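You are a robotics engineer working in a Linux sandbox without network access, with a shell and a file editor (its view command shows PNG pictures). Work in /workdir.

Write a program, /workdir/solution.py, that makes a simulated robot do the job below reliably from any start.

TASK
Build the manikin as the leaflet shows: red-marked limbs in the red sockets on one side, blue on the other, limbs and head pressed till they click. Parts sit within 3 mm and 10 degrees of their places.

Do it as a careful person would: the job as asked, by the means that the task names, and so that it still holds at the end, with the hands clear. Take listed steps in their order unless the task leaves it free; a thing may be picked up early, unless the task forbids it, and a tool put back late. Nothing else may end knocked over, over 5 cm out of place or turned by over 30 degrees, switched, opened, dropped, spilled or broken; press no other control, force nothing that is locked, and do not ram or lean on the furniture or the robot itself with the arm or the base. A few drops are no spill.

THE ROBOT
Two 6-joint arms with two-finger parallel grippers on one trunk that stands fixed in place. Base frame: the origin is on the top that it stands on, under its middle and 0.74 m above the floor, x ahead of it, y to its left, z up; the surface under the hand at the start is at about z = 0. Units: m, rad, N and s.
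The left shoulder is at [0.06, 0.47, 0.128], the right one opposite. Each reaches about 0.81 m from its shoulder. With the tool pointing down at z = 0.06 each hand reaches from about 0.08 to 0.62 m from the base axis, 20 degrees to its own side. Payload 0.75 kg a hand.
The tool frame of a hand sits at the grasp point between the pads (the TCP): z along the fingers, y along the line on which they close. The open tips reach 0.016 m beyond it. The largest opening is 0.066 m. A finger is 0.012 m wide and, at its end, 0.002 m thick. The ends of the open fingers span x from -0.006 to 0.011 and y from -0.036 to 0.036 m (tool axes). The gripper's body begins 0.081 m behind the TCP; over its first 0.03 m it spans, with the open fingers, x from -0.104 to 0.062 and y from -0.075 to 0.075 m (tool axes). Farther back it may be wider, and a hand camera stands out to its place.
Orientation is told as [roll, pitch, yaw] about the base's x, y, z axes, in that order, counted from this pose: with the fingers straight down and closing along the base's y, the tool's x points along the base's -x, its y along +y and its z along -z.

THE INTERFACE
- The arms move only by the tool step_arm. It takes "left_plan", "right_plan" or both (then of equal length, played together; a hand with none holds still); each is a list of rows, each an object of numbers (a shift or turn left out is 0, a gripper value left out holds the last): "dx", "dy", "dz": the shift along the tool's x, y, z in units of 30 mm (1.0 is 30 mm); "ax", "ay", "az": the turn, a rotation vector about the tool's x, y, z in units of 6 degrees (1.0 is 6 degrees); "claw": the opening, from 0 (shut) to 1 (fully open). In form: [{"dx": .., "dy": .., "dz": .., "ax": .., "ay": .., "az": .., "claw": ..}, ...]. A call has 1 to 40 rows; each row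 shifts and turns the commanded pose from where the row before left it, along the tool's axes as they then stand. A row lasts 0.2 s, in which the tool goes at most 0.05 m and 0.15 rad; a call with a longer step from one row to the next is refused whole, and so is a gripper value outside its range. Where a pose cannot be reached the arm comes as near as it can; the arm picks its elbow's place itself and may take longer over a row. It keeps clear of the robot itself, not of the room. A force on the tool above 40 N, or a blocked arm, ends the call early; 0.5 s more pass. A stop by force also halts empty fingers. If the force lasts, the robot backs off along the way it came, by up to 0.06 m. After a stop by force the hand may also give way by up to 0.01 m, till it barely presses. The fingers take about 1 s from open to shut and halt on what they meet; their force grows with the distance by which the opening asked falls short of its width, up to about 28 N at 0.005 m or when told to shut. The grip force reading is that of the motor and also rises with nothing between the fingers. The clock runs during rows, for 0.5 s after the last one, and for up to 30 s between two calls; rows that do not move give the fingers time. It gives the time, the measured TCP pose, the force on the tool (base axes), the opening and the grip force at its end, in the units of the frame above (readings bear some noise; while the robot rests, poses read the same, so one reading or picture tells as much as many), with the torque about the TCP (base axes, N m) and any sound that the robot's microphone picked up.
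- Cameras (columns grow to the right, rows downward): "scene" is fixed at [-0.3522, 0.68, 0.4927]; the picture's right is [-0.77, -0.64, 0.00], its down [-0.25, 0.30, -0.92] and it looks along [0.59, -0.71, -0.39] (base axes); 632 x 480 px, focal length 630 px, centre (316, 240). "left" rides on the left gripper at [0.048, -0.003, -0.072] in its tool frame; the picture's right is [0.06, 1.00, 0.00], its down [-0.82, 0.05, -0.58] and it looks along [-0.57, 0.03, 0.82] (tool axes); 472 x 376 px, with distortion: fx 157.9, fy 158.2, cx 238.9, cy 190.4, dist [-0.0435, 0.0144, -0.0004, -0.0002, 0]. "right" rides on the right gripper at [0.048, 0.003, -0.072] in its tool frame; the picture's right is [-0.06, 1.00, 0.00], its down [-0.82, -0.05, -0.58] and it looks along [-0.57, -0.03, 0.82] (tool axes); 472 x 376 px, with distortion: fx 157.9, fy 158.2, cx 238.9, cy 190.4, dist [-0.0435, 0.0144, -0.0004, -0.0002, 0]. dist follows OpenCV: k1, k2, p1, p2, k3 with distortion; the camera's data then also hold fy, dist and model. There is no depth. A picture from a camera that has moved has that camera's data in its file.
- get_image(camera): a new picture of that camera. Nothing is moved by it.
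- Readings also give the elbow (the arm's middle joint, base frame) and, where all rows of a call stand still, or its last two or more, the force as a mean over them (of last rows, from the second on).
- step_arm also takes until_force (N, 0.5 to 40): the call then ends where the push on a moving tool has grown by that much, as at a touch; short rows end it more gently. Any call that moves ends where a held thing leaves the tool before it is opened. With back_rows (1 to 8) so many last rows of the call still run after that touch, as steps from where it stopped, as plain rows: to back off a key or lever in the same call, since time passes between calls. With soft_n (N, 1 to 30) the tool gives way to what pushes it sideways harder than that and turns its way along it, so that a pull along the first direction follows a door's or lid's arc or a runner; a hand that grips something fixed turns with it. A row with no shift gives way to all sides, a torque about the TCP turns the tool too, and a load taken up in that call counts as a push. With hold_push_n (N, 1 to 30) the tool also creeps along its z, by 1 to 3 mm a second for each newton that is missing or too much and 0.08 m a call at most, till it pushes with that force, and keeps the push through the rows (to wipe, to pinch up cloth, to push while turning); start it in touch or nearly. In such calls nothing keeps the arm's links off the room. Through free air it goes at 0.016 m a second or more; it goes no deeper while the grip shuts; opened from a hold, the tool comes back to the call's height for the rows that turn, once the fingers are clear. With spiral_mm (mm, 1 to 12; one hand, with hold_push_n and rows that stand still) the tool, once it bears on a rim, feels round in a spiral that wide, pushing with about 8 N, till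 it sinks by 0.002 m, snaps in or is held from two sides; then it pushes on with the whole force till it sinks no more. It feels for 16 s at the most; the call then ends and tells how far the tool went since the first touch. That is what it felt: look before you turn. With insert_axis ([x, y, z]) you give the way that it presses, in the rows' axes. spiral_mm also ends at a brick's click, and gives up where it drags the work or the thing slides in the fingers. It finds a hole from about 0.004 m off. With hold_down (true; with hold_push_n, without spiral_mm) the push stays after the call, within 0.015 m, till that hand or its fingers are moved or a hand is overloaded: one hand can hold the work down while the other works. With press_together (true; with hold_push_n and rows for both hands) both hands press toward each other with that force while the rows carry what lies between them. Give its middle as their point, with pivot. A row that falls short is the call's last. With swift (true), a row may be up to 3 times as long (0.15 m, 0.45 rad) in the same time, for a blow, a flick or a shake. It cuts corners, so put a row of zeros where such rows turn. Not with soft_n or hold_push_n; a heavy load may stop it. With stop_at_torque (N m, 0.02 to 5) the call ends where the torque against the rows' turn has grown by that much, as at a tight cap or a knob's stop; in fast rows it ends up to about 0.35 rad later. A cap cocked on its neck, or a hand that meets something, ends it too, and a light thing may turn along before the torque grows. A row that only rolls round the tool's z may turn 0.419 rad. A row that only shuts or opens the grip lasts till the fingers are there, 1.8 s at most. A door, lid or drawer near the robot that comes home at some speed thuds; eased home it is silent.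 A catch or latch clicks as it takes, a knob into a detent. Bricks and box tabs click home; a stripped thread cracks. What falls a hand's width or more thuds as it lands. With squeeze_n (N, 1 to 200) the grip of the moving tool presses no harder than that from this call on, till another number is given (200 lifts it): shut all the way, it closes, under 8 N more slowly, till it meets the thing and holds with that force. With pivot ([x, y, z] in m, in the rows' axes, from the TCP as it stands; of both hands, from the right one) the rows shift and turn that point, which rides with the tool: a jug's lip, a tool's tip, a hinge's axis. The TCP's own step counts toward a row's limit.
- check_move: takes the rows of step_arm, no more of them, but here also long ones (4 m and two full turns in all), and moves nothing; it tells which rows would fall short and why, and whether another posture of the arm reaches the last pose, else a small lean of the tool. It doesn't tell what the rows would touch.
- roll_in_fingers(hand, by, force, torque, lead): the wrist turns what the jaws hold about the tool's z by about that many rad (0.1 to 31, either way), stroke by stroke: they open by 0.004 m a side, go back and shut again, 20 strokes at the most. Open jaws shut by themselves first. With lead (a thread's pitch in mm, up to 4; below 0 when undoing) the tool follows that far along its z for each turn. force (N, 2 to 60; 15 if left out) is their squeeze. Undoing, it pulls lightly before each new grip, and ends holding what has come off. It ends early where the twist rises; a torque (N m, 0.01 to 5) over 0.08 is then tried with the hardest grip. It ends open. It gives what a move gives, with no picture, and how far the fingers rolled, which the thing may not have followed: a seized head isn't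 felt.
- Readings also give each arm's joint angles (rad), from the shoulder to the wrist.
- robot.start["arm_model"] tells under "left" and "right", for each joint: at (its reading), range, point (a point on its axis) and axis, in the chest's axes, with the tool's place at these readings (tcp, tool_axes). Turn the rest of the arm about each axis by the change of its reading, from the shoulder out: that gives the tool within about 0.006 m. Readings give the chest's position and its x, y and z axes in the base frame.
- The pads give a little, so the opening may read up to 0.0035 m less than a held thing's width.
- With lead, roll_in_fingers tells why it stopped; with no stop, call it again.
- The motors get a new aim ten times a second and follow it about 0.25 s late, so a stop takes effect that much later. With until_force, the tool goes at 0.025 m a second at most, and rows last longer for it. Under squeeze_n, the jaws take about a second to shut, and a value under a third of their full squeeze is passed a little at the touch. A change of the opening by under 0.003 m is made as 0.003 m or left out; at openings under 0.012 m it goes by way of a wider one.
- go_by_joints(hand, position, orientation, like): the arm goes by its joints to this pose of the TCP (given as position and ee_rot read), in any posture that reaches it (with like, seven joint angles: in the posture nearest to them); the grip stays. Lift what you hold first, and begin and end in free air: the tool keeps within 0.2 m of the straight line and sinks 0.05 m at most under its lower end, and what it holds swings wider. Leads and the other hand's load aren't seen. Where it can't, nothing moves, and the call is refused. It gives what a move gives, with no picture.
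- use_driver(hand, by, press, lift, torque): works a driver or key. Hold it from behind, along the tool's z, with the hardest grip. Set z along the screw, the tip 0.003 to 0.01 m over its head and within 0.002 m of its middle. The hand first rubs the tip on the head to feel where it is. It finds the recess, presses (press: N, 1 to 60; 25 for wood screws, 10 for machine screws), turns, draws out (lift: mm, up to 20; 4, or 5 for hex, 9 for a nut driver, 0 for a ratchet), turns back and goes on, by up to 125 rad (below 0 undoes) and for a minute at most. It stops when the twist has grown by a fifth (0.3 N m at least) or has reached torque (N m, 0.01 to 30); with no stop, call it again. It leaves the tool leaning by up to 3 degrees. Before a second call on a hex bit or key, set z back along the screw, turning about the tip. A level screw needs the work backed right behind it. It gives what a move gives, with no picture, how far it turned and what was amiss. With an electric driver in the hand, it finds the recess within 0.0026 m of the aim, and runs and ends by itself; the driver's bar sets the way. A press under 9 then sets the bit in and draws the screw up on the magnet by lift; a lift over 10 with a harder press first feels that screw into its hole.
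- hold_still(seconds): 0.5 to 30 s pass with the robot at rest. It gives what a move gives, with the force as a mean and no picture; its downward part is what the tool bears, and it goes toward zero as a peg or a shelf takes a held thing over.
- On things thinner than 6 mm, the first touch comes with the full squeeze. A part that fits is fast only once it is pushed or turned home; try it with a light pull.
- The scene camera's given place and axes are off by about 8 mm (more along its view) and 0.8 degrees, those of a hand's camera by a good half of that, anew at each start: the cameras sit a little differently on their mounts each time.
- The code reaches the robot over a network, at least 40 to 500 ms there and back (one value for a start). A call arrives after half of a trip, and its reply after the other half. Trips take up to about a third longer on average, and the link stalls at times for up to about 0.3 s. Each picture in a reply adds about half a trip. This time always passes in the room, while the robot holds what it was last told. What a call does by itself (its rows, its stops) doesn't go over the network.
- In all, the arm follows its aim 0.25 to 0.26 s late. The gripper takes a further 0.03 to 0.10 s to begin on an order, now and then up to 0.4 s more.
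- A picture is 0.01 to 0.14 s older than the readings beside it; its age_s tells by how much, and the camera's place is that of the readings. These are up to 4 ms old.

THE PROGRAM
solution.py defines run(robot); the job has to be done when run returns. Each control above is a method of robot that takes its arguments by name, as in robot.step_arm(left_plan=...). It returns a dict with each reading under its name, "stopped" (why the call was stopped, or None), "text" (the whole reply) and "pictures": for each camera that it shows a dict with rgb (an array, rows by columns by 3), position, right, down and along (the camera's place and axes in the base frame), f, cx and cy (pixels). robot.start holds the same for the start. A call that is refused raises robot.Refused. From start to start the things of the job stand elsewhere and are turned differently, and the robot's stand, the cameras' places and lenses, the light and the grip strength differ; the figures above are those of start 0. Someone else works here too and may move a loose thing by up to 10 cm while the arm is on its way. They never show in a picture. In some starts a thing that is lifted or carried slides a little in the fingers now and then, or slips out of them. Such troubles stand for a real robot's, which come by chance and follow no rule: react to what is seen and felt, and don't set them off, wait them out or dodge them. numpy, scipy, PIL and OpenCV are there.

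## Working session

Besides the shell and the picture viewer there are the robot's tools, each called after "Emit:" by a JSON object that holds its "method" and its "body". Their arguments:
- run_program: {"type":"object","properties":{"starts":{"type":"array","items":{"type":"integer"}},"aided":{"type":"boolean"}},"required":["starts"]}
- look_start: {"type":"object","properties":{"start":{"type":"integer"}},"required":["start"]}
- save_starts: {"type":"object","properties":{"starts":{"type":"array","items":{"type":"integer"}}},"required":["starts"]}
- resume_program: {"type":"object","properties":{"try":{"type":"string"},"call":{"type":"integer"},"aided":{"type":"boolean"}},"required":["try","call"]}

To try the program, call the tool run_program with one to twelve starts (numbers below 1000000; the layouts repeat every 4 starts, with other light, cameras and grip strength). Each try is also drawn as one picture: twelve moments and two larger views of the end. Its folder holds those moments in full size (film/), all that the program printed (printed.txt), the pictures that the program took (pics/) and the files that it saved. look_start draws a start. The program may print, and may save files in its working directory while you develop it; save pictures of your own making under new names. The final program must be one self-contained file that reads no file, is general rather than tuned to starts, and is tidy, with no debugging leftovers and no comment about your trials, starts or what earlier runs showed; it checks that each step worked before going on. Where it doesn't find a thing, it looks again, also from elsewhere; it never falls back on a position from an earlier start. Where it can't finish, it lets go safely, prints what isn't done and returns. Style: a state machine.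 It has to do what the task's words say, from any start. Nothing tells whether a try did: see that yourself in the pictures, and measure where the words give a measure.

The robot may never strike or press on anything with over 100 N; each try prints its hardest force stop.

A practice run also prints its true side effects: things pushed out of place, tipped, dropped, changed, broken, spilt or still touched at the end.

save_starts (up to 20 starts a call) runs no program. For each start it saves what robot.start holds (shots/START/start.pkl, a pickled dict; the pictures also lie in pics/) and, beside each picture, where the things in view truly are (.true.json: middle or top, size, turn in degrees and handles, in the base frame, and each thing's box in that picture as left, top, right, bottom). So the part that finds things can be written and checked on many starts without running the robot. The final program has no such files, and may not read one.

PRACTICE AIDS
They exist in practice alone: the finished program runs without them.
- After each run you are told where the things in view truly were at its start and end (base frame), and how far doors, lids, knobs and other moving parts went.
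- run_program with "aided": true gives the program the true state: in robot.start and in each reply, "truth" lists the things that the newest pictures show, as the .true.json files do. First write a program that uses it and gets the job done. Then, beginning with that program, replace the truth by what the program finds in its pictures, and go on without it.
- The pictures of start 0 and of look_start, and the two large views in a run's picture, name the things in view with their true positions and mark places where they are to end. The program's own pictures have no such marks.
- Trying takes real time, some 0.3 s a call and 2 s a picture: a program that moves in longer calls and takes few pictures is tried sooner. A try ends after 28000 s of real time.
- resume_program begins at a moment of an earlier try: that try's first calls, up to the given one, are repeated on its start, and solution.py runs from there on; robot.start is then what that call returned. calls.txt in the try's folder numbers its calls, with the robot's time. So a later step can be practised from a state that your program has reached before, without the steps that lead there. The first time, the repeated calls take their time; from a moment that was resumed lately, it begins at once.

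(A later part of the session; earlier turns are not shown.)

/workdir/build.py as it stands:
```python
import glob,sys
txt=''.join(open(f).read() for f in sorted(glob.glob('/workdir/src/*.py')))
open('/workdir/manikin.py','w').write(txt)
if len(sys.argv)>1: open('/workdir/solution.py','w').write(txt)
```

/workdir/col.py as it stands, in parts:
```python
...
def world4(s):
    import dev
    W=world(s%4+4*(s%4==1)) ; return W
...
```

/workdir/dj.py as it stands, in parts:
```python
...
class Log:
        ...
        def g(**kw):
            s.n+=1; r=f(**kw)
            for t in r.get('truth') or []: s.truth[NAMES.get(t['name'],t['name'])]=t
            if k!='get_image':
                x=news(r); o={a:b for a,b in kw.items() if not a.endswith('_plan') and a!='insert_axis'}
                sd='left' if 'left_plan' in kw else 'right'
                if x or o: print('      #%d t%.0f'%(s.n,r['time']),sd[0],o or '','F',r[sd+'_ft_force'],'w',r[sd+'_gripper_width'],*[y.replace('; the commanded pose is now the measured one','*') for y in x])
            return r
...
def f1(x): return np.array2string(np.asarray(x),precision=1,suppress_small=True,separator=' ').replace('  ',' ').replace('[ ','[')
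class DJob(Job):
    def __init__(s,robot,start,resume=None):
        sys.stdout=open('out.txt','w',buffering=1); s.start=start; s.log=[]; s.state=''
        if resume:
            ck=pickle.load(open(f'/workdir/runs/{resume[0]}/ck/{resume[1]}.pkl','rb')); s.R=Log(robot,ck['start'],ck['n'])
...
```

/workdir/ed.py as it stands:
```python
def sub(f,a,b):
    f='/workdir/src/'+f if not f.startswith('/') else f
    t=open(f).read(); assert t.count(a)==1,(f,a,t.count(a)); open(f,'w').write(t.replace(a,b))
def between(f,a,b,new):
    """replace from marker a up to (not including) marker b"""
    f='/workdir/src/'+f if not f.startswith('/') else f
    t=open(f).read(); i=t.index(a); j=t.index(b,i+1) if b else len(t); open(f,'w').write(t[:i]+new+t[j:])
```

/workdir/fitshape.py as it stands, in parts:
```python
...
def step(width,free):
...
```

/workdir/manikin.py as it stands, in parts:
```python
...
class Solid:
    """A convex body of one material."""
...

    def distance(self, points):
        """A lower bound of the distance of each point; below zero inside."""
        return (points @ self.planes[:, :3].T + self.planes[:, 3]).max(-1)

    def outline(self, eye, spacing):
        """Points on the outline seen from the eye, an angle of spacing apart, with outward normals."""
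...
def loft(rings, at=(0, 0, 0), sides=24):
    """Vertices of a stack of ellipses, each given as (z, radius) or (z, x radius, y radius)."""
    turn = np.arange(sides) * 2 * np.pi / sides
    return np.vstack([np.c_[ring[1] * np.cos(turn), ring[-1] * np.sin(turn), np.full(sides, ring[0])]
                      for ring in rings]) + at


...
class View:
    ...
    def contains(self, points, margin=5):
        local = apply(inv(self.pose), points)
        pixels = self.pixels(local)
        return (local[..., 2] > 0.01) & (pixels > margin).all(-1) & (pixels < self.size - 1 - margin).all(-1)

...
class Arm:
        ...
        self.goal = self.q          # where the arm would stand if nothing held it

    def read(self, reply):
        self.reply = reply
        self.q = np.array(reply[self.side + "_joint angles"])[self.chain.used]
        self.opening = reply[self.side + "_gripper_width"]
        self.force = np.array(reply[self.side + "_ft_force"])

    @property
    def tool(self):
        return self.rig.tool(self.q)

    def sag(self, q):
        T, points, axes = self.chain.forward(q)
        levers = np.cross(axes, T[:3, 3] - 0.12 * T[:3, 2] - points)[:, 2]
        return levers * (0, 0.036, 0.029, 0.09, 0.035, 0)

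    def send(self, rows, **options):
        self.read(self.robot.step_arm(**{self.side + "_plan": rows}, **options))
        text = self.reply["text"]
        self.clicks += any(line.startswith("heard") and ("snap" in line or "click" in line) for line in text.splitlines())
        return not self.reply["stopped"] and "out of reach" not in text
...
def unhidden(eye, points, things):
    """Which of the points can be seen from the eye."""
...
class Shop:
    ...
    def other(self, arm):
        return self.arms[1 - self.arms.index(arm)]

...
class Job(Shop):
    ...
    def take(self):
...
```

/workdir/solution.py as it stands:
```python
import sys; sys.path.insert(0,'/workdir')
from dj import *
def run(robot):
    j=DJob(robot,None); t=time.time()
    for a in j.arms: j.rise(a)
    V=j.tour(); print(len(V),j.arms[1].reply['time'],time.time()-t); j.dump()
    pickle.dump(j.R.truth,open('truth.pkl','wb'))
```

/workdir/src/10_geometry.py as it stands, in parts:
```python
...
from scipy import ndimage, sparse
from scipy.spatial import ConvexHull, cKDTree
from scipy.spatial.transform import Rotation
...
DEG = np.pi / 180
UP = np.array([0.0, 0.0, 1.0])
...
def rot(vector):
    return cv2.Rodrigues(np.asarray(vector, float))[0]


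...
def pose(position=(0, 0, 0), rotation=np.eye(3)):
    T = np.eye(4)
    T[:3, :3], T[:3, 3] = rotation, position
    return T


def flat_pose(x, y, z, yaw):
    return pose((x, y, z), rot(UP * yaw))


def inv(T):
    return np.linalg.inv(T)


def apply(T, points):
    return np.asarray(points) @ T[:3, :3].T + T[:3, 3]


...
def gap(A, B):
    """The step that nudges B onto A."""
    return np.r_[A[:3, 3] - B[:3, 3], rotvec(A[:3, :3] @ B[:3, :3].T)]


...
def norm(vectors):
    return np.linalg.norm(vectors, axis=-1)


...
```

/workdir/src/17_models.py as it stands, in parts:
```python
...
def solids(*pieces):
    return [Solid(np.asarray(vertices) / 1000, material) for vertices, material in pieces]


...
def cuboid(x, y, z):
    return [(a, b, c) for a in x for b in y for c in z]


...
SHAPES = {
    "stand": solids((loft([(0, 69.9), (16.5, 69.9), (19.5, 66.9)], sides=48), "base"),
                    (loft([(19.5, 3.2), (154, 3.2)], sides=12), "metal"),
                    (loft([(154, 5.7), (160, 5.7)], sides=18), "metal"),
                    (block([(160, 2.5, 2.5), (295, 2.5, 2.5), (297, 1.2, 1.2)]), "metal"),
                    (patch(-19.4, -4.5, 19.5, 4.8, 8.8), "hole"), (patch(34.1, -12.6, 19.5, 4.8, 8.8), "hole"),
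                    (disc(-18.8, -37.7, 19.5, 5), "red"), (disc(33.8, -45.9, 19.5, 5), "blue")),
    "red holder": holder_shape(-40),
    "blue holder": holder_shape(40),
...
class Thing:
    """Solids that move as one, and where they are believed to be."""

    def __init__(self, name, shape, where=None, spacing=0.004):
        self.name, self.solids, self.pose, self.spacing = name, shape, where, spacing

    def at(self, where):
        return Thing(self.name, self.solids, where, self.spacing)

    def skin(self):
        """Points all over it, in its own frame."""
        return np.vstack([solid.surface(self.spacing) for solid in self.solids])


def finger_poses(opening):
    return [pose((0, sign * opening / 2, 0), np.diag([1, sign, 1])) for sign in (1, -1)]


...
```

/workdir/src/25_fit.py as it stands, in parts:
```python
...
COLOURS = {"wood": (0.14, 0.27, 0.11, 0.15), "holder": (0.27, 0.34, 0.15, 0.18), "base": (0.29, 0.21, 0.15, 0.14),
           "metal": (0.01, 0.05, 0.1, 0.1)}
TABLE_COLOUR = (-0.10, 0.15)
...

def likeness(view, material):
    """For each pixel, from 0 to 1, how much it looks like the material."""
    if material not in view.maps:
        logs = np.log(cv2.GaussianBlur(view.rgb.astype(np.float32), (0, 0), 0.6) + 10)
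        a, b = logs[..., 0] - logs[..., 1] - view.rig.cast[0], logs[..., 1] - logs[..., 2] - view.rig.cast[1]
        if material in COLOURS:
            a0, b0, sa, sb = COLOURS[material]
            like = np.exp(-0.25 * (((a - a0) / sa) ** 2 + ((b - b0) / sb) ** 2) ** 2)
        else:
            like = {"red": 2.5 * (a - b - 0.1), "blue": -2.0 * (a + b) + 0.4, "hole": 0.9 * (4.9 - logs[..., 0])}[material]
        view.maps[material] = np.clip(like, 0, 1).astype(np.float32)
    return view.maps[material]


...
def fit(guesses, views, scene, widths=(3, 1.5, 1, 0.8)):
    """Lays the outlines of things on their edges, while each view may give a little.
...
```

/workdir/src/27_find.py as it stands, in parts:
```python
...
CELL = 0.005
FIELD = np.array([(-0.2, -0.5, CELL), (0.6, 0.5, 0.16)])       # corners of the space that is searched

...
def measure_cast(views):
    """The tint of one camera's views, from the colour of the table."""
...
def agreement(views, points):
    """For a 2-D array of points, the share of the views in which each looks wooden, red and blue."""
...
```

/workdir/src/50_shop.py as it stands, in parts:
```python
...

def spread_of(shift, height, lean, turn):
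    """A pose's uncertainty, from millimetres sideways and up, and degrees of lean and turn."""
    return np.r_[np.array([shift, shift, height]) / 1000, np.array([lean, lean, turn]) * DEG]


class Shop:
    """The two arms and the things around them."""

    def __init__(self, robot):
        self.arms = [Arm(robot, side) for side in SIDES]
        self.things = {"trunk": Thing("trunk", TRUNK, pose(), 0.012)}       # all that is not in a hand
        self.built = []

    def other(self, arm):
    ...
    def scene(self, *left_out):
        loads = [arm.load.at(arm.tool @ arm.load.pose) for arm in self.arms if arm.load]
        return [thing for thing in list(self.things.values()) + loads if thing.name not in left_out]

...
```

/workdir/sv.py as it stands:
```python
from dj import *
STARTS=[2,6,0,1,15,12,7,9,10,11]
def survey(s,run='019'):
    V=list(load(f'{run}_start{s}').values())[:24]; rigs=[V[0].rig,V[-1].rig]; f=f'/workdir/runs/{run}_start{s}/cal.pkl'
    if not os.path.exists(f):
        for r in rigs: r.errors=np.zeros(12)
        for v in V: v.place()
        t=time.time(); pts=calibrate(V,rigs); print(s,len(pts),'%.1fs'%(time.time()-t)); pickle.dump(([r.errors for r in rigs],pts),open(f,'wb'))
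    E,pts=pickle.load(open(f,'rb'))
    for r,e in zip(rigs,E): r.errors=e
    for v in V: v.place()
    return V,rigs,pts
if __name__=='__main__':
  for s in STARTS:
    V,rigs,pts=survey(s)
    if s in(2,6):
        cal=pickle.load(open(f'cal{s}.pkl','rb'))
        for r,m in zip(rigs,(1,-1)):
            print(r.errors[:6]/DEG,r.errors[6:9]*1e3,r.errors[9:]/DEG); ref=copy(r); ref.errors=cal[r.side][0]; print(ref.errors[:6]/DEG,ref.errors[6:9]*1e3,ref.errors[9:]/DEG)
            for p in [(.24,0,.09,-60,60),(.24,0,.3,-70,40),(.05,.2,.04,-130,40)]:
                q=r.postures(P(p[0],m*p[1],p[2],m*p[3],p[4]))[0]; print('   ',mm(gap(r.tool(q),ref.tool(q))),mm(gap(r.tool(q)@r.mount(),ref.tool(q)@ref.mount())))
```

View /workdir/v/m.png

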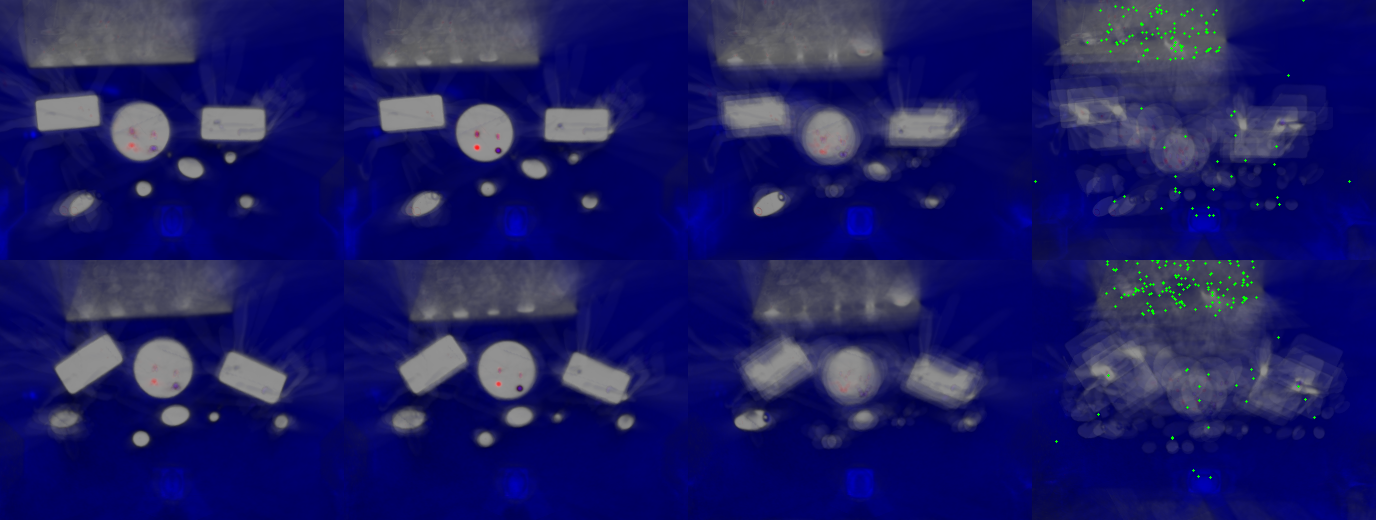

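```bash
cd /workdir; export OMP_NUM_THREADS=1; cat >> src/27_find.py <<'E'


def probes(thing):
    """Points in and around a thing, the layer of the field that tells of each, and their weights."""
    corners = apply(thing.pose, np.vstack([solid.vertices for solid in thing.solids]))
    low, high = np.maximum(corners.min(0) - 0.009, (-1, -1, CELL)), np.minimum(corners.max(0) + 0.009, (1, 1, FIELD[1, 2] - CELL))
    points = np.random.default_rng(0).uniform(low, high, (12000, 3))
    distance = thing.distance(points)
    inside, shell = points[distance < -0.0015], points[(0.003 < distance) & (distance < 0.009)][:300]
    inside = inside[np.argsort(thing.distance(inside) < -0.012, kind="stable")][:300]
    groups = [(inside[np.argsort(thing.distance(inside) + 0.2 * inside[:, 2])], 0, 1.0), (shell, 0, -1.0)]
    groups += [(apply(thing.pose, [solid.middle]), layer, 0.1) for solid in thing.solids
               for layer, colour in ((1, "red"), (2, "blue")) if solid.material == colour]
    return [np.concatenate(column) for column in zip(*[
        (points, np.full(len(points), layer), np.full(len(points), weight / len(points))) for points, layer, weight in groups])]


class Field:
    """What the views agree on, cell by cell."""

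    def __init__(self, views):
        self.points = np.stack(np.meshgrid(*[np.arange(low, high, CELL) for low, high in FIELD.T], indexing="ij"), -1)
        self.values = agreement(views, self.points.reshape(len(self.points), -1, 3)).reshape(self.points.shape)

    def claim(self, thing):
        """Leaves what a thing fills out of later searches."""
        cells = tuple(np.argwhere(self.values[..., 0] > 0.1).T)
        self.values[cells] *= (thing.distance(self.points[cells]) > 0.005)[:, None]

    def search(self, thing):
        """The best score of a thing that is shifted and turned on the table, and its pose then."""
        points, layers, weights = probes(thing)
        anchor = points[0] * (1, 1, 0)
        points = points - anchor
        cells = np.argwhere(self.values[:, :, round(points[0, 2] / CELL) - 1, 0] > 0.4)
        if not len(cells):
            return 0.0, thing.pose
        strides, yaws = np.array(self.values.strides) // self.values.itemsize, np.arange(0, 360, 8) * DEG
        offsets = [np.round(points @ rot(UP * yaw).T / CELL - UP).astype(int) @ strides[:3] + layers for yaw in yaws]
        scores = np.array([self.values.take((cells @ strides[:2])[:, None] + offset, mode="clip") @ weights for offset in offsets])
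        turn, cell = np.unravel_index(scores.argmax(), scores.shape)

        def placed(step):
            return flat_pose(*(FIELD[0, :2] + CELL * (cells[cell] + step[:2])), 0, yaws[turn] + 0.1 * step[2])

        def loss(step):
            places = np.c_[(apply(placed(step), points) - FIELD[0]) / CELL, layers]
            return -ndimage.map_coordinates(self.values, places.T, order=1) @ weights

        best = minimize(loss, np.zeros(3), method="Nelder-Mead", options={"initial_simplex": np.eye(4, 3, -1), "xatol": 0.02})
        return -best.fun, placed(best.x) @ pose(-anchor) @ thing.pose
E
python - <<'E'
from ed import *
sub('10_geometry.py','from scipy.spatial import C','from scipy.optimize import minimize\nfrom scipy.spatial import C')
sub('17_models.py','''    def skin(self):''','''    def distance(self, points):
        local = apply(inv(self.pose), points)
        return np.min([solid.distance(local) for solid in self.solids], 0)

    def skin(self):''')
sub('17_models.py','''    "red holder": holder''','''    "leaflet": solids((cuboid((-210, 210), (-97, 97), [0]) + cuboid((-210, 210), (50, 60), [265]), "paper")),
    "red holder": holder''')
sub('17_models.py','''    def __init__(self, name, shape, where=None, spacing=0.004):''','''    def __init__(self, name, shape, where=pose(), spacing=0.004):''')
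sub('17_models.py','''def finger_poses''','''def joined(thing, others):
    """The thing with the others as parts of it."""
    parts = [Solid(apply(inv(thing.pose) @ other.pose, solid.vertices), solid.material) for other in others for solid in other.solids]
    return Thing(thing.name, thing.solids + parts, thing.pose)


def finger_poses''')
E
python build.py; cat > tf.py <<'E'
from sv import *
from col import world4
for s in STARTS[:4]:
    V,rigs,pts=survey(s); W=world4(s)
    if s==2: print({n:mm(gap(inv(W[n[:-4]+' holder'].pose)@W[n].pose,pose())) for n in('red leg','blue leg','red arm','blue arm')})
    for r in rigs: r.cast=measure_cast([v for v in V if v.rig is r])
    t=time.time(); F=Field(V); print(s,'%.1f'%(time.time()-t))
    for n in ['leaflet','stand','red holder','blue holder','chest','pelvis','head','waist','neck']:
        th=Thing(n,SHAPES[n])
        if 'holder' in n: th=joined(th,[W[m].at(inv(W[n].pose)@W[m].pose) for m in(n[:-6]+'leg',n[:-6]+'arm')])
        t=time.time(); sc,T=F.search(th); F.claim(th.at(T)); dt=time.time()-t
        sc2=F.search(th)[0]
        print('  %-11s %.2f next %.2f'%(n,sc,sc2),f1(mm(gap(T,W[n].pose))[[0,1,5]]),'%.1fs'%dt)
E
python tf.py
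```

```text
{'red leg': array([44.8664,  0.118 , 20.1248, -0.4468, -0.3048,  0.5139]), 'blue leg': array([-45.0886,   0.1169,  19.9902,  -0.0243,  -2.7864,   0.0308]), 'red arm': array([-40.3314,   1.2219, 104.9181,  -0.3266,  -1.2828,   0.6764]), 'blue arm': array([ 40.3338,   0.5736, 104.6646,  -0.5069,   1.0733,  -1.4522])}
2 3.4
  leaflet     0.13 next 0.10 [-267.2 -168.2  0.2] 0.6s
  stand       0.23 next 0.21 [-44.5 250.1 -55.6] 1.1s
  red holder  0.18 next 0.12 [-225.5 -62.7 -22.1] 2.7s
  blue holder 0.19 next 0.19 [92.5 197.9 -124.2] 2.2s
  chest       0.37 next 0.32 [15.8 -418.6  14.9] 0.7s
  pelvis      0.35 next 0.27 [145.4 326.  38.2] 0.3s
  head        0.50 next 0.39 [184.5 546.8 106.7] 0.3s
  waist       0.46 next 0.22 [-80.8 -224.  131.4] 0.3s
  neck        0.40 next 0.23 [258.1 91.5 132.4] 0.3s
6 3.4
  leaflet     0.13 next 0.12 [-264.5 -169.3  1.3] 0.7s
  stand       0.23 next 0.21 [-36.9 286. -87.4] 1.2s
  red holder  0.18 next 0.11 [-225.3 -63.5 -21.4] 3.1s
  blue holder 0.19 next 0.18 [-191.8  28.9  19.7] 3.2s
  chest       0.39 next 0.33 [274.8 -200.4 -170.3] 0.9s
  pelvis      0.38 next 0.21 [109.3 204.6 -75.1] 0.4s
  head        0.44 next 0.39 [141.8 417.4 101.2] 0.4s
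  waist       0.50 next 0.32 [184.9 -122.8 -147.1] 0.5s
  neck        0.55 next 0.36 [264.7 191.5 37.1] 0.4s
0 3.1
  leaflet     0.15 next 0.14 [-4.6  0.3 179.9] 0.5s
  stand       0.39 next 0.26 [0.9 -1.2 -1. ] 0.7s
  red holder  0.24 next 0.23 [-18.8 -403.7 -178.4] 1.7s
  blue holder 0.24 next 0.21 [20.2 413.8 -156.3] 1.8s
  chest       0.48 next 0.46 [86.6 -269.5 -56. ] 0.4s
  pelvis      0.45 next 0.38 [-51.6 116.8  3.6] 0.2s
  head        0.52 next 0.39 [-1.9 1.8 -1.6] 0.2s
  waist       0.48 next 0.45 [77.8 -215.2 119.4] 0.3s
  neck        0.49 next 0.49 [52.9 -57.2 -38.3] 0.2s
1 3.0
  leaflet     0.22 next 0.13 [-19.1 11.8 -1.4] 0.5s
  stand       0.36 next 0.24 [-1.8 -1.  1.2] 0.8s
  red holder  0.25 next 0.22 [-6.6 0.4 3.4] 2.4s
  blue holder 0.24 next 0.24 [-22. -41.1 -19.2] 2.2s
  chest       0.46 next 0.42 [106.6 -140.5 -33.3] 0.5s
  pelvis      0.50 next 0.49 [-100.9 -157.2  -9.5] 0.3s
  head        0.53 next 0.44 [22.3 188.2 -31.7] 0.2s
  waist       0.52 next 0.37 [59.9 -111.7 149.7] 0.2s
  neck        0.49 next 0.48 [40.3 77. 134. ] 0.2s
```

```bash
cd /workdir; export OMP_NUM_THREADS=1; cat > t1.py <<'E'
from sv import *
from col import world4
for s in (2,0,1):
    V,rigs,pts=survey(s); W=world4(s)
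    for r in rigs: r.cast=measure_cast([v for v in V if v.rig is r])
    print(s)
    for n in ['leaflet','stand','red holder','red leg','blue arm','chest','pelvis','head','waist','neck']:
        p,l,w=probes(W[n]); v=agreement(V,p[None])[0][:,0]
        print('  %-11s'%n,np.percentile(v[(w>0)&(l==0)],[5,25,50,90]).round(2),np.percentile(v[w<0],[10,25,50,75,95]).round(2))
E
python t1.py
```

```text
2
  leaflet     [0.25 0.32 0.39 0.54] [0.21 0.25 0.33 0.43 0.76]
  stand       [0.81 0.92 0.94 0.96] [0.19 0.39 0.66 0.93 0.96]
  red holder  [0.93 0.94 0.95 0.95] [0.41 0.58 0.82 0.94 0.95]
  red leg     [0.9  0.93 0.95 0.96] [0.49 0.66 0.85 0.95 0.96]
  blue arm    [0.51 0.66 0.75 0.87] [0.27 0.38 0.54 0.67 0.86]
  chest       [0.69 0.9  0.93 0.94] [0.13 0.26 0.43 0.72 0.9 ]
  pelvis      [0.9  0.95 0.95 0.96] [0.19 0.28 0.42 0.69 0.9 ]
  head        [0.76 0.87 0.9  0.93] [0.12 0.2  0.28 0.47 0.75]
  waist       [0.9  0.92 0.94 0.95] [0.06 0.15 0.3  0.56 0.88]
  neck        [0.77 0.85 0.89 0.92] [0.04 0.08 0.17 0.36 0.71]
0
  leaflet     [0.33 0.4  0.5  0.66] [0.24 0.3  0.42 0.57 0.8 ]
  stand       [0.79 0.91 0.94 0.96] [0.21 0.37 0.75 0.93 0.96]
  red holder  [0.89 0.93 0.94 0.95] [0.39 0.56 0.79 0.92 0.95]
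  red leg     [0.91 0.95 0.95 0.96] [0.56 0.67 0.85 0.94 0.95]
  blue arm    [0.51 0.6  0.74 0.88] [0.3  0.44 0.58 0.73 0.86]
  chest       [0.75 0.9  0.93 0.94] [0.19 0.3  0.46 0.69 0.88]
  pelvis      [0.75 0.88 0.93 0.95] [0.14 0.23 0.35 0.55 0.83]
  head        [0.41 0.71 0.81 0.9 ] [0.07 0.13 0.2  0.31 0.69]
  waist       [0.81 0.9  0.93 0.94] [0.06 0.12 0.27 0.45 0.86]
  neck        [0.7  0.82 0.86 0.9 ] [0.09 0.18 0.29 0.46 0.64]
1
  leaflet     [0.34 0.43 0.52 0.68] [0.29 0.38 0.46 0.56 0.82]
  stand       [0.77 0.92 0.94 0.96] [0.26 0.39 0.69 0.93 0.96]
  red holder  [0.8  0.86 0.92 0.94] [0.36 0.55 0.81 0.92 0.94]
  red leg     [0.39 0.62 0.75 0.88] [0.34 0.52 0.77 0.86 0.93]
  blue arm    [0.73 0.86 0.91 0.94] [0.29 0.49 0.65 0.79 0.91]
  chest       [0.7  0.87 0.91 0.94] [0.16 0.29 0.53 0.72 0.88]
  pelvis      [0.94 0.96 0.96 0.96] [0.27 0.37 0.56 0.72 0.93]
  head        [0.87 0.92 0.94 0.95] [0.15 0.24 0.38 0.59 0.8 ]
  waist       [0.82 0.92 0.94 0.95] [0.1  0.18 0.38 0.66 0.89]
  neck        [0.89 0.91 0.93 0.95] [0.09 0.16 0.27 0.43 0.71]
```

```bash
cd /workdir; export OMP_NUM_THREADS=1; python - <<'E'
from ed import *
between('27_find.py','def probes(thing):','class Field','''def probes(thing):
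    """Points in and around a thing, the first of them low and deep; for each a layer of the field, its value and a weight."""
    corners = apply(thing.pose, np.vstack([solid.vertices for solid in thing.solids]))
    low, high = np.maximum(corners.min(0) - 0.012, (-1, -1, CELL)), np.minimum(corners.max(0) + 0.012, (1, 1, FIELD[1, 2] - CELL))
    points = np.random.default_rng(0).uniform(low, high, (8000, 3))
    points = points[np.abs(thing.distance(points)) < 0.012][:400]
    points = points[np.argsort(thing.distance(points) + 0.2 * points[:, 2])]
    eyes = (low + high) / 2 + loft([(0.45, 0.15), (0.35, 0.35)], sides=7)
    covered = np.mean([~unhidden(eye, 2 * points - eye, [thing]) for eye in eyes], 0) * (0.5 if thing.name == "leaflet" else 0.94)
    groups = [(points, np.zeros(len(points), int), covered, np.full(len(points), 1 / len(points) / covered.var()))]
    groups += [(apply(thing.pose, [solid.middle]), [layer], [1.0], [0.1]) for solid in thing.solids
               for layer, colour in ((1, "red"), (2, "blue")) if solid.material == colour]
    return [np.concatenate(column) for column in zip(*groups)]


''')
between('27_find.py','    def search(self, thing):',None,'''    def search(self, thing, yaws=range(0, 360, 8)):
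        """The least misfit of a thing that is shifted and turned on the table, and its pose then."""
        points, layers, values, weights = probes(thing)
        anchor = points[0] * (1, 1, 0)
        points = points - anchor
        cells = np.argwhere(self.values[:, :, round(points[0, 2] / CELL) - 1, 0] > 0.55 * values[0])
        if not len(cells):
            return np.inf, thing.pose
        strides, yaws = np.array(self.values.strides) // self.values.itemsize, np.array(yaws) * DEG
        offsets = [np.round(points @ rot(UP * yaw).T / CELL - UP).astype(int) @ strides[:3] + layers for yaw in yaws]
        misfits = np.array([(self.values.take((cells @ strides[:2])[:, None] + offset, mode="clip") - values) ** 2 @ weights
                            for offset in offsets])
        turn, cell = np.unravel_index(misfits.argmin(), misfits.shape)

        def placed(step):
            return flat_pose(*(FIELD[0, :2] + CELL * (cells[cell] + step[:2])), 0, yaws[turn] + 0.1 * step[2])

        def misfit(step):
            places = np.c_[(apply(placed(step), points) - FIELD[0]) / CELL, layers]
            return (ndimage.map_coordinates(self.values, places.T, order=1) - values) ** 2 @ weights

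        best = minimize(misfit, np.zeros(3), method="Nelder-Mead", options={"initial_simplex": np.eye(4, 3, -1), "xatol": 0.02})
        return best.fun, placed(best.x) @ pose(-anchor) @ thing.pose
''')
sub('27_find.py','(0.6, 0.5, 0.16)','(0.68, 0.5, 0.16)')
sub('27_find.py','''        cells = tuple(np.argwhere(self.values[..., 0] > 0.1).T)
        self.values[cells] *= (thing.distance(self.points[cells]) > 0.005)[:, None]
''','''        cells = tuple(np.argwhere(self.values[..., 0] > 0.25).T)
        self.values[cells] *= (thing.distance(self.points[cells]) > 0.005)[:, None]
''')
E
python build.py; sed -i 's/t=time.time(); sc,T=F.search(th);/Y=[range(-140,-39,4)] if n=="leaflet" else []; t=time.time(); sc,T=F.search(th,*Y);/; /if s==2/d' tf.py; python tf.py
```

```text
2 4.0
  leaflet     3.75 next 9.64 [51.8 -19.  29.2] 0.6s
  stand       0.18 next 1.41 [-1.1 1.8 1. ] 0.7s
  red holder  0.46 next 0.79 [-2.4 -0.4 -0.1] 1.6s
  blue holder 0.40 next 1.31 [-1.7 3.  1. ] 1.3s
  chest       0.36 next 0.81 [-0.2  2.8 -175.5] 0.3s
  pelvis      0.17 next 0.57 [-1.6 1.7 -5.2] 0.2s
  head        0.20 next 0.21 [71.2 292.6 -114.1] 0.1s
  waist       0.29 next 0.55 [-75. -291.8 -29.3] 0.1s
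  neck        0.13 next 0.70 [-0.6  2.6 -148.3] 0.1s
6 3.7
  leaflet     2.15 next 9.69 [46.2 -13.1 33. ] 0.5s
  stand       0.19 next 1.39 [-0.8 1.3 1. ] 0.7s
  red holder  0.43 next 0.80 [-2. -0.7 -0.8] 1.9s
  blue holder 0.42 next 1.02 [-1.5 1.9 1.3] 1.8s
  chest       0.37 next 0.78 [ 0.2  2.3 -175.1] 0.4s
  pelvis      0.15 next 0.64 [-1.6  2.1 173.8] 0.4s
  head        0.21 next 0.17 [71.6 292.3 -115. ] 0.2s
  waist       0.31 next 0.55 [-74.7 -292.3 -28.8] 0.2s
  neck        0.13 next 0.65 [-0.4  1.9 -147.7] 0.1s
0 3.7
  leaflet     2.28 next 8.77 [84.9 -0.6 0.5] 0.5s
  stand       0.24 next 1.36 [0.4 -0.5 -0.2] 0.7s
  red holder  0.46 next 0.66 [0.5 -2.3 -0.3] 1.9s
  blue holder 0.39 next 0.94 [-1.4 0.4 0.5] 2.0s
  chest       0.37 next 0.78 [1.1  1.4 175. ] 0.6s
  pelvis      0.11 next 0.63 [-1.9 0.3 5.9] 0.2s
  head        0.21 next 0.23 [31.9 256. -16. ] 0.2s
  waist       0.21 next 0.42 [-34.7 -254.7 104.7] 0.2s
  neck        0.22 next 0.72 [-0.5  1.2 -148.8] 0.1s
1 3.3
  leaflet     2.01 next 8.70 [43.7 5. -0.3] 0.5s
  stand       0.28 next 1.22 [-1.5 -0.1 0.8] 0.7s
  red holder  0.55 next 0.73 [-4.5 0.6 0.7] 1.9s
  blue holder 0.59 next 1.47 [2.5 0.4 1.3] 1.7s
  chest       0.37 next 0.74 [-3.5 -1. 176. ] 0.4s
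  pelvis      0.33 next 0.53 [-0.8 -1.4 173.2] 0.2s
  head        0.21 next 0.26 [22.1 188.6 32. ] 0.2s
  waist       0.38 next 0.46 [61.2 -112.5 -95. ] 0.2s
  neck        0.73 next 0.68 [-112.4 254.2 -115.5] 0.1s
```

```bash
cd /workdir; export OMP_NUM_THREADS=1; python - <<'E'
from ed import *
between('27_find.py','def probes(thing):',None,'''def probes(thing):
    """Points in and around a thing, the first of them low and deep; for each a layer of the field, its value and a weight."""
    corners = apply(thing.pose, np.vstack([solid.vertices for solid in thing.solids]))
    low, high = np.maximum(corners.min(0) - 0.012, (-1, -1, CELL)), np.minimum(corners.max(0) + 0.012, (1, 1, FIELD[1, 2] - CELL))
    strength = 0.94
    if thing.name == "leaflet":     # paper looks half like wood, and only its lower front is seen from all round
        high, strength = np.minimum(high, (1, -0.07, 0.015)), 0.6
    points = np.random.default_rng(0).uniform(low, high, (4000, 3))
    points = points[np.abs(thing.distance(points)) < 0.015][:300]
    points = points[np.argsort(thing.distance(points) + 0.2 * points[:, 2])]
    eyes = (low + high) / 2 + loft([(0.45, 0.1), (0.35, 0.3)], sides=7) - (0, 0.3 * (strength < 0.9), 0)
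    covered = strength * np.mean([~unhidden(eye, 2 * points - eye, [thing]) for eye in eyes], 0)
    groups = [(points, np.zeros(len(points), int), covered, np.full(len(points), 1 / len(points) / covered.var()))]
    groups += [(apply(thing.pose, [solid.middle]), [layer], [1.0], [0.1]) for solid in thing.solids
               for layer, colour in ((1, "red"), (2, "blue")) if solid.material == colour]
    return [np.concatenate(column) for column in zip(*groups)]


class Field:
    """What the views agree on, cell by cell."""

    def __init__(self, views):
        self.views, self.scene = views, []
        self.points = np.stack(np.meshgrid(*[np.arange(low, high, CELL) for low, high in FIELD.T], indexing="ij"), -1)
        self.values = agreement(views, self.points.reshape(len(self.points), -1, 3)).reshape(self.points.shape)

    def claim(self, thing):
        """Leaves what a thing fills out of later searches."""
        cells = tuple(np.argwhere(self.values[..., 0] > 0.25).T)
        self.values[cells] *= (thing.distance(self.points[cells]) > 0.005)[:, None]
        self.scene.append(thing)

    def guesses(self, thing, yaws):
        """Poses that suit a thing that is shifted and turned on the table, each with its misfit; the best come first."""
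        points, layers, values, weights = probes(thing)
        anchor = points[0] * (1, 1, 0)
        cells = np.argwhere(self.values[:, :, round(points[0, 2] / CELL) - 1, 0] > 0.55 * values[0])
        strides = np.array(self.values.strides) // self.values.itemsize
        offsets = [np.round((points - anchor) @ rot(UP * yaw).T / CELL - UP).astype(int) @ strides[:3] + layers for yaw in yaws]
        misfits = np.array([(self.values.take((cells @ strides[:2])[:, None] + offset, mode="clip") - values) ** 2 @ weights
                            for offset in offsets])
        turns = np.array([rot(UP * yaw) @ (apply(thing.pose, thing.middle) - anchor) for yaw in yaws])
        middles = FIELD[0, :2] + CELL * cells + turns[:, None, :2]
        while misfits.min(initial=np.inf) < np.inf:
            turn, cell = np.unravel_index(misfits.argmin(), misfits.shape)
            yield misfits[turn, cell], flat_pose(*(FIELD[0, :2] + CELL * cells[cell]), 0, yaws[turn]) @ pose(-anchor) @ thing.pose
            misfits[(norm(middles - middles[turn, cell]) < 0.03) & (np.cos(yaws - yaws[turn]) > -0.3)[:, None]] = np.inf

    def refined(self, thing):
        """The fit of a thing that stands on the table, in the nearest views that show it."""
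        middle = apply(thing.pose, [thing.middle])
        views = [view for view in self.views if view.contains(middle, 15)[0] and unhidden(view.pose[:3, 3], middle, view.fingers + self.scene)[0]]
        views.sort(key=lambda view: norm(view.pose[:3, 3] - middle[0]))
        return fit([(thing, spread_of(3, 0.5, 0.01, 5), thing.middle)], views[:8], [], (2, 1, 0.8))[0]
''')
sub('17_models.py','''    def at(self, where):''','''    @property
    def middle(self):
        corners = np.vstack([solid.vertices for solid in self.solids])
        return (corners.min(0) + corners.max(0)) / 2

    def at(self, where):''')
sub('10_geometry.py','from scipy.optimize import minimize\n','')
sub('25_fit.py','"metal": (0.01, 0.05, 0.1, 0.1)}','"metal": (0.01, 0.05, 0.1, 0.1), "paper": (0.08, 0.14, 0.09, 0.12)}')
between('50_shop.py','def spread_of','class Shop','')
sub('25_fit.py','def likeness(','''def spread_of(shift, height, lean, turn):
    """A pose's uncertainty, from millimetres sideways and up, and degrees of lean and turn."""
    return np.r_[np.array([shift, shift, height]) / 1000, np.array([lean, lean, turn]) * DEG]


def likeness(''')
E
python build.py; cat > tf.py <<'E'
from sv import *
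from col import world4
for s in STARTS[:int(sys.argv[2])][int(sys.argv[1]):]:
    V,rigs,pts=survey(s); W=world4(s)
    for r in rigs: r.cast=measure_cast([v for v in V if v.rig is r])
    t=time.time(); F=Field(V); print(s,'%.1f'%(time.time()-t))
    for n in ['leaflet','stand','red holder','blue holder','chest','pelvis','head','waist','neck']:
        th=Thing(n,SHAPES[n])
        if 'holder' in n: th=joined(th,[W[m].at(inv(W[n].pose)@W[m].pose) for m in(n[:-6]+'leg',n[:-6]+'arm')])
        Y=np.array(range(-140,-39,2) if n=="leaflet" else [0] if n in('head','waist','neck') else range(-180,0,8) if n=='pelvis' else range(0,360,8))*DEG; t=time.time()
        G=list(islice(F.guesses(th,Y),4)); R=[F.refined(th.at(T)) for _,T in G]; b=max(R,key=lambda f:f.score); F.claim(th.at(b.pose))
        print('  %-11s'%n,*['%.2f:%.2f%s'%(g[0],f.score,'*' if f is b else ' ') for g,f in zip(G,R)],f1(mm(gap(b.pose,W[n].pose))[[0,1,2,5]]),'%.1fs'%(time.time()-t))
E
python tf.py 1 4
```

```text
6 3.7
  leaflet     0.33:0.49* 0.75:0.12  0.80:0.12  0.81:0.09  [-0.3 0.7 -0.2 -0.2] 0.9s
  stand       0.20:0.36* 0.37:0.29  0.38:0.29  1.17:0.05  [-0.  1.2 0.  0. ] 1.2s
  red holder  0.60:0.52* 0.62:0.31  0.79:0.22  0.89:0.23  [-1.8 0.4 0.8 0.2] 3.0s
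  blue holder 0.52:0.36* 0.81:0.20  1.29:0.07  1.30:0.15  [-0.2 1.8 0.5 -0.1] 2.5s
  chest       0.39:0.42* 0.45:0.38  0.76:0.15  0.79:0.14  [-0.6 0.1 0.2 -0.2] 0.8s
  pelvis      0.23:0.65* 0.51:0.16  0.61:0.20  0.62:0.24  [-1.  1.2 0.4 -1. ] 0.6s
  head        0.30:0.64* 0.41:0.57  0.82:0.19  0.99:0.16  [-1.2 0.2 0.5 91.7] 0.5s
  waist       0.36:0.68* 0.53:0.20  0.81:0.02  0.96:0.04  [-0.5  0.9  0.3 103. ] 0.5s
  neck        0.20:0.57* 0.85:0.01  1.01:0.11  1.01:0.04  [-0.5 0.9 0.2 94.3] 0.5s
0 4.0
  leaflet     0.43:0.54* 0.84:0.11  0.87:0.10  0.90:0.12  [0.4 -2.4 0.2 0. ] 0.8s
  stand       0.28:0.42* 0.40:0.34  0.41:0.35  1.16:0.06  [0.5 -0.1 0.3 -0.3] 1.0s
  red holder  0.52:0.53* 0.58:0.31  0.69:0.20  0.76:0.23  [0.2 -0.9 1.1 0.6] 2.3s
  blue holder 0.52:0.41* 0.65:0.21  1.19:0.08  1.20:0.14  [-0.2 0.3 0.6 -0.4] 2.4s
  chest       0.41:0.45* 0.47:0.41  0.88:0.13  0.94:0.13  [1. 0.3 0.2 0.1] 1.1s
  pelvis      0.16:0.62* 0.61:0.22  0.71:0.21  0.76:0.13  [0.2 0.1 0.1 -0.6] 0.5s
  head        0.23:0.53* 0.35:0.50  0.75:0.18  1.05:0.06  [0.2  1.3  0.3 123.1] 0.5s
  waist       0.23:0.63* 0.43:0.20  0.74:0.01  1.10:0.04  [0.5 0.2 0.2 81.2] 0.5s
  neck        0.42:0.51* 0.90:0.00  0.93:0.10  0.95:0.11  [0.4  0.7  0.1 111.7] 0.4s
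1 3.7
  leaflet     0.55:0.48* 0.89:0.11  0.90:0.13  0.91:0.10  [0.8 3.2 0.1 0.8] 0.9s
  stand       0.31:0.36* 0.43:0.30  1.03:0.06  1.03:0.06  [0. 1. 0.2 0.9] 1.2s
  red holder  0.60:0.43* 0.72:0.25  0.80:0.29  0.82:0.22  [-3.1 1.1 1.  0.5] 2.4s
  blue holder 0.66:0.43* 0.75:0.23  1.12:0.07  1.26:0.15  [2.5 0.5 0.5 0.3] 2.2s
  chest       0.39:0.37* 0.42:0.34  0.69:0.14  0.75:0.15  [-1.9 -2.7 0.1 0.4] 0.8s
  pelvis      0.40:0.19  0.43:0.65* 0.56:0.26  0.75:0.00  [-0.3 -1.2 0.2 -0.5] 0.5s
  head        0.35:0.53  0.41:0.66* 0.72:0.14  0.87:0.00  [1.6 -2.7  0.4 117.2] 0.5s
  waist       0.42:0.64* 0.42:0.18  0.84:0.01  0.88:0.00  [-0.7 -2.9  0.2 104.1] 0.4s
  neck        0.39:0.54* 0.82:0.08  0.91:0.04  0.91:0.09  [0.9 -0.6  0.2 103. ] 0.5s
```

```bash
cd /workdir; export OMP_NUM_THREADS=1; cat > t1.py <<'E'
from sv import *
from col import world4
def quality(s,V,rigs):
    W=world4(s); o=[]
    for r in rigs: r.cast=measure_cast([v for v in V if v.rig is r])
    for r in rigs:
        E=[]
        for n in('stand','pelvis','waist','head','chest'):
            th=W[n]; m=apply(th.pose,[th.middle*(1,1,.3)])
            vs=[v for v in V if v.rig is r and v.contains(m,15)[0] and unhidden(v.pose[:3,3],m,v.fingers)[0]]
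            E.append(mm(gap(fit([(th,spread_of(5,5,.01,3),th.middle)],vs,[],(2,1,.8))[0].pose,th.pose))[:3])
        o.append(np.array(E))
    print('%2d'%s,'L',f1(o[0].mean(0)),'R',f1(o[1].mean(0)),'L-R',f1((o[0]-o[1]).mean(0)),'rms %.1f %.1f'%(np.sqrt((o[0]**2).sum(1).mean()),np.sqrt((o[1]**2).sum(1).mean())),f1(rigs[0].errors[:6]/DEG),f1(rigs[1].errors[:6]/DEG))
if __name__=='__main__':
  for s in STARTS:
    V,rigs,pts=survey(s); quality(s,V,rigs)
E
python t1.py
```

```text
 2 L [-1.2 0.1 1.2] R [-0.7 1.5 1.4] L-R [-0.5 -1.4 -0.2] rms 2.0 2.5 [-0.2 0.4 -0.4 -0.  1.1 -2.1] [-0.7 0.1 0.2 2.4 -0.2 0.9]
 6 L [-1.3 -0.  0.9] R [0.1 1.2 0.5] L-R [-1.3 -1.2 0.4] rms 1.8 1.6 [-0.1 0.4 -0.4 0.  1.2 -2.1] [-0.7 0.1 0.1 2.4 -0.1 0.9]
 0 L [0.3 -0.  1.4] R [1.1 1. 0.7] L-R [-0.8 -1.  0.7] rms 1.5 2.0 [0.2 -0.1 -0.1 -0.2 -0.2 -1.2] [-0.4 -0.1 0.1 0.8 0.2 -0.1]
 1 L [-0.3 -1.4 2.4] R [-0.3 -1.4 0.8] L-R [-0.1 0.  1.6] rms 3.4 2.6 [-1.7 0.3 -0.  2.7 1.3 0.2] [1.4 -0.1 -0.4 -2.4 -0.7 -2.2]
15 L [-4. -0.1 0.4] R [-4. -1.1 2.5] L-R [0.1 1. -2.1] rms 4.3 5.1 [1.4 -0.1 0. -2.9 -0.1 0.6] [0.9 0.5 -0.4 -3.6 2.2 1.5]
12 L [1.4 0.5 1.2] R [1.7 0.6 1.2] L-R [-0.3 -0.2 -0. ] rms 2.1 2.5 [0.2 -0.2 0. -0.2 -0.2 -0.6] [-0.5 -0.3 0.2 0.9 0.2 -0.9]
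 7 L [-4.  0.4 0.6] R [-4.2 -0.8 3. ] L-R [0.1 1.3 -2.4] rms 4.3 5.4 [1.3 -0.2 0.1 -2.9 -0.1 0.5] [1.  0.5 -0.4 -3.6 2.2 1.2]
 9 L [0.3 -1.3 2.5] R [0.3 -0.8 0.5] L-R [0. -0.4 2. ] rms 3.4 1.9 [-1.6 0.3 -0.1 2.7 1.3 0.4] [1.3 -0.2 -0.4 -2.4 -0.7 -2.4]
10 L [-0.6 0.5 1. ] R [-0.4 1.3 1.3] L-R [-0.2 -0.8 -0.3] rms 1.7 2.3 [-0.  0.3 -0.3 -0.  1.2 -1.7] [-0.7 0.  0.2 2.5 -0.2 0.4]
11 L [-2.9 -0.5 0.7] R [-2.7 -1.2 1.4] L-R [-0.2 0.7 -0.7] rms 3.4 3.5 [1.4 -0.2 0.1 -2.9 -0.1 0.7] [0.9 0.6 -0.6 -3.6 2.3 1.3]
```

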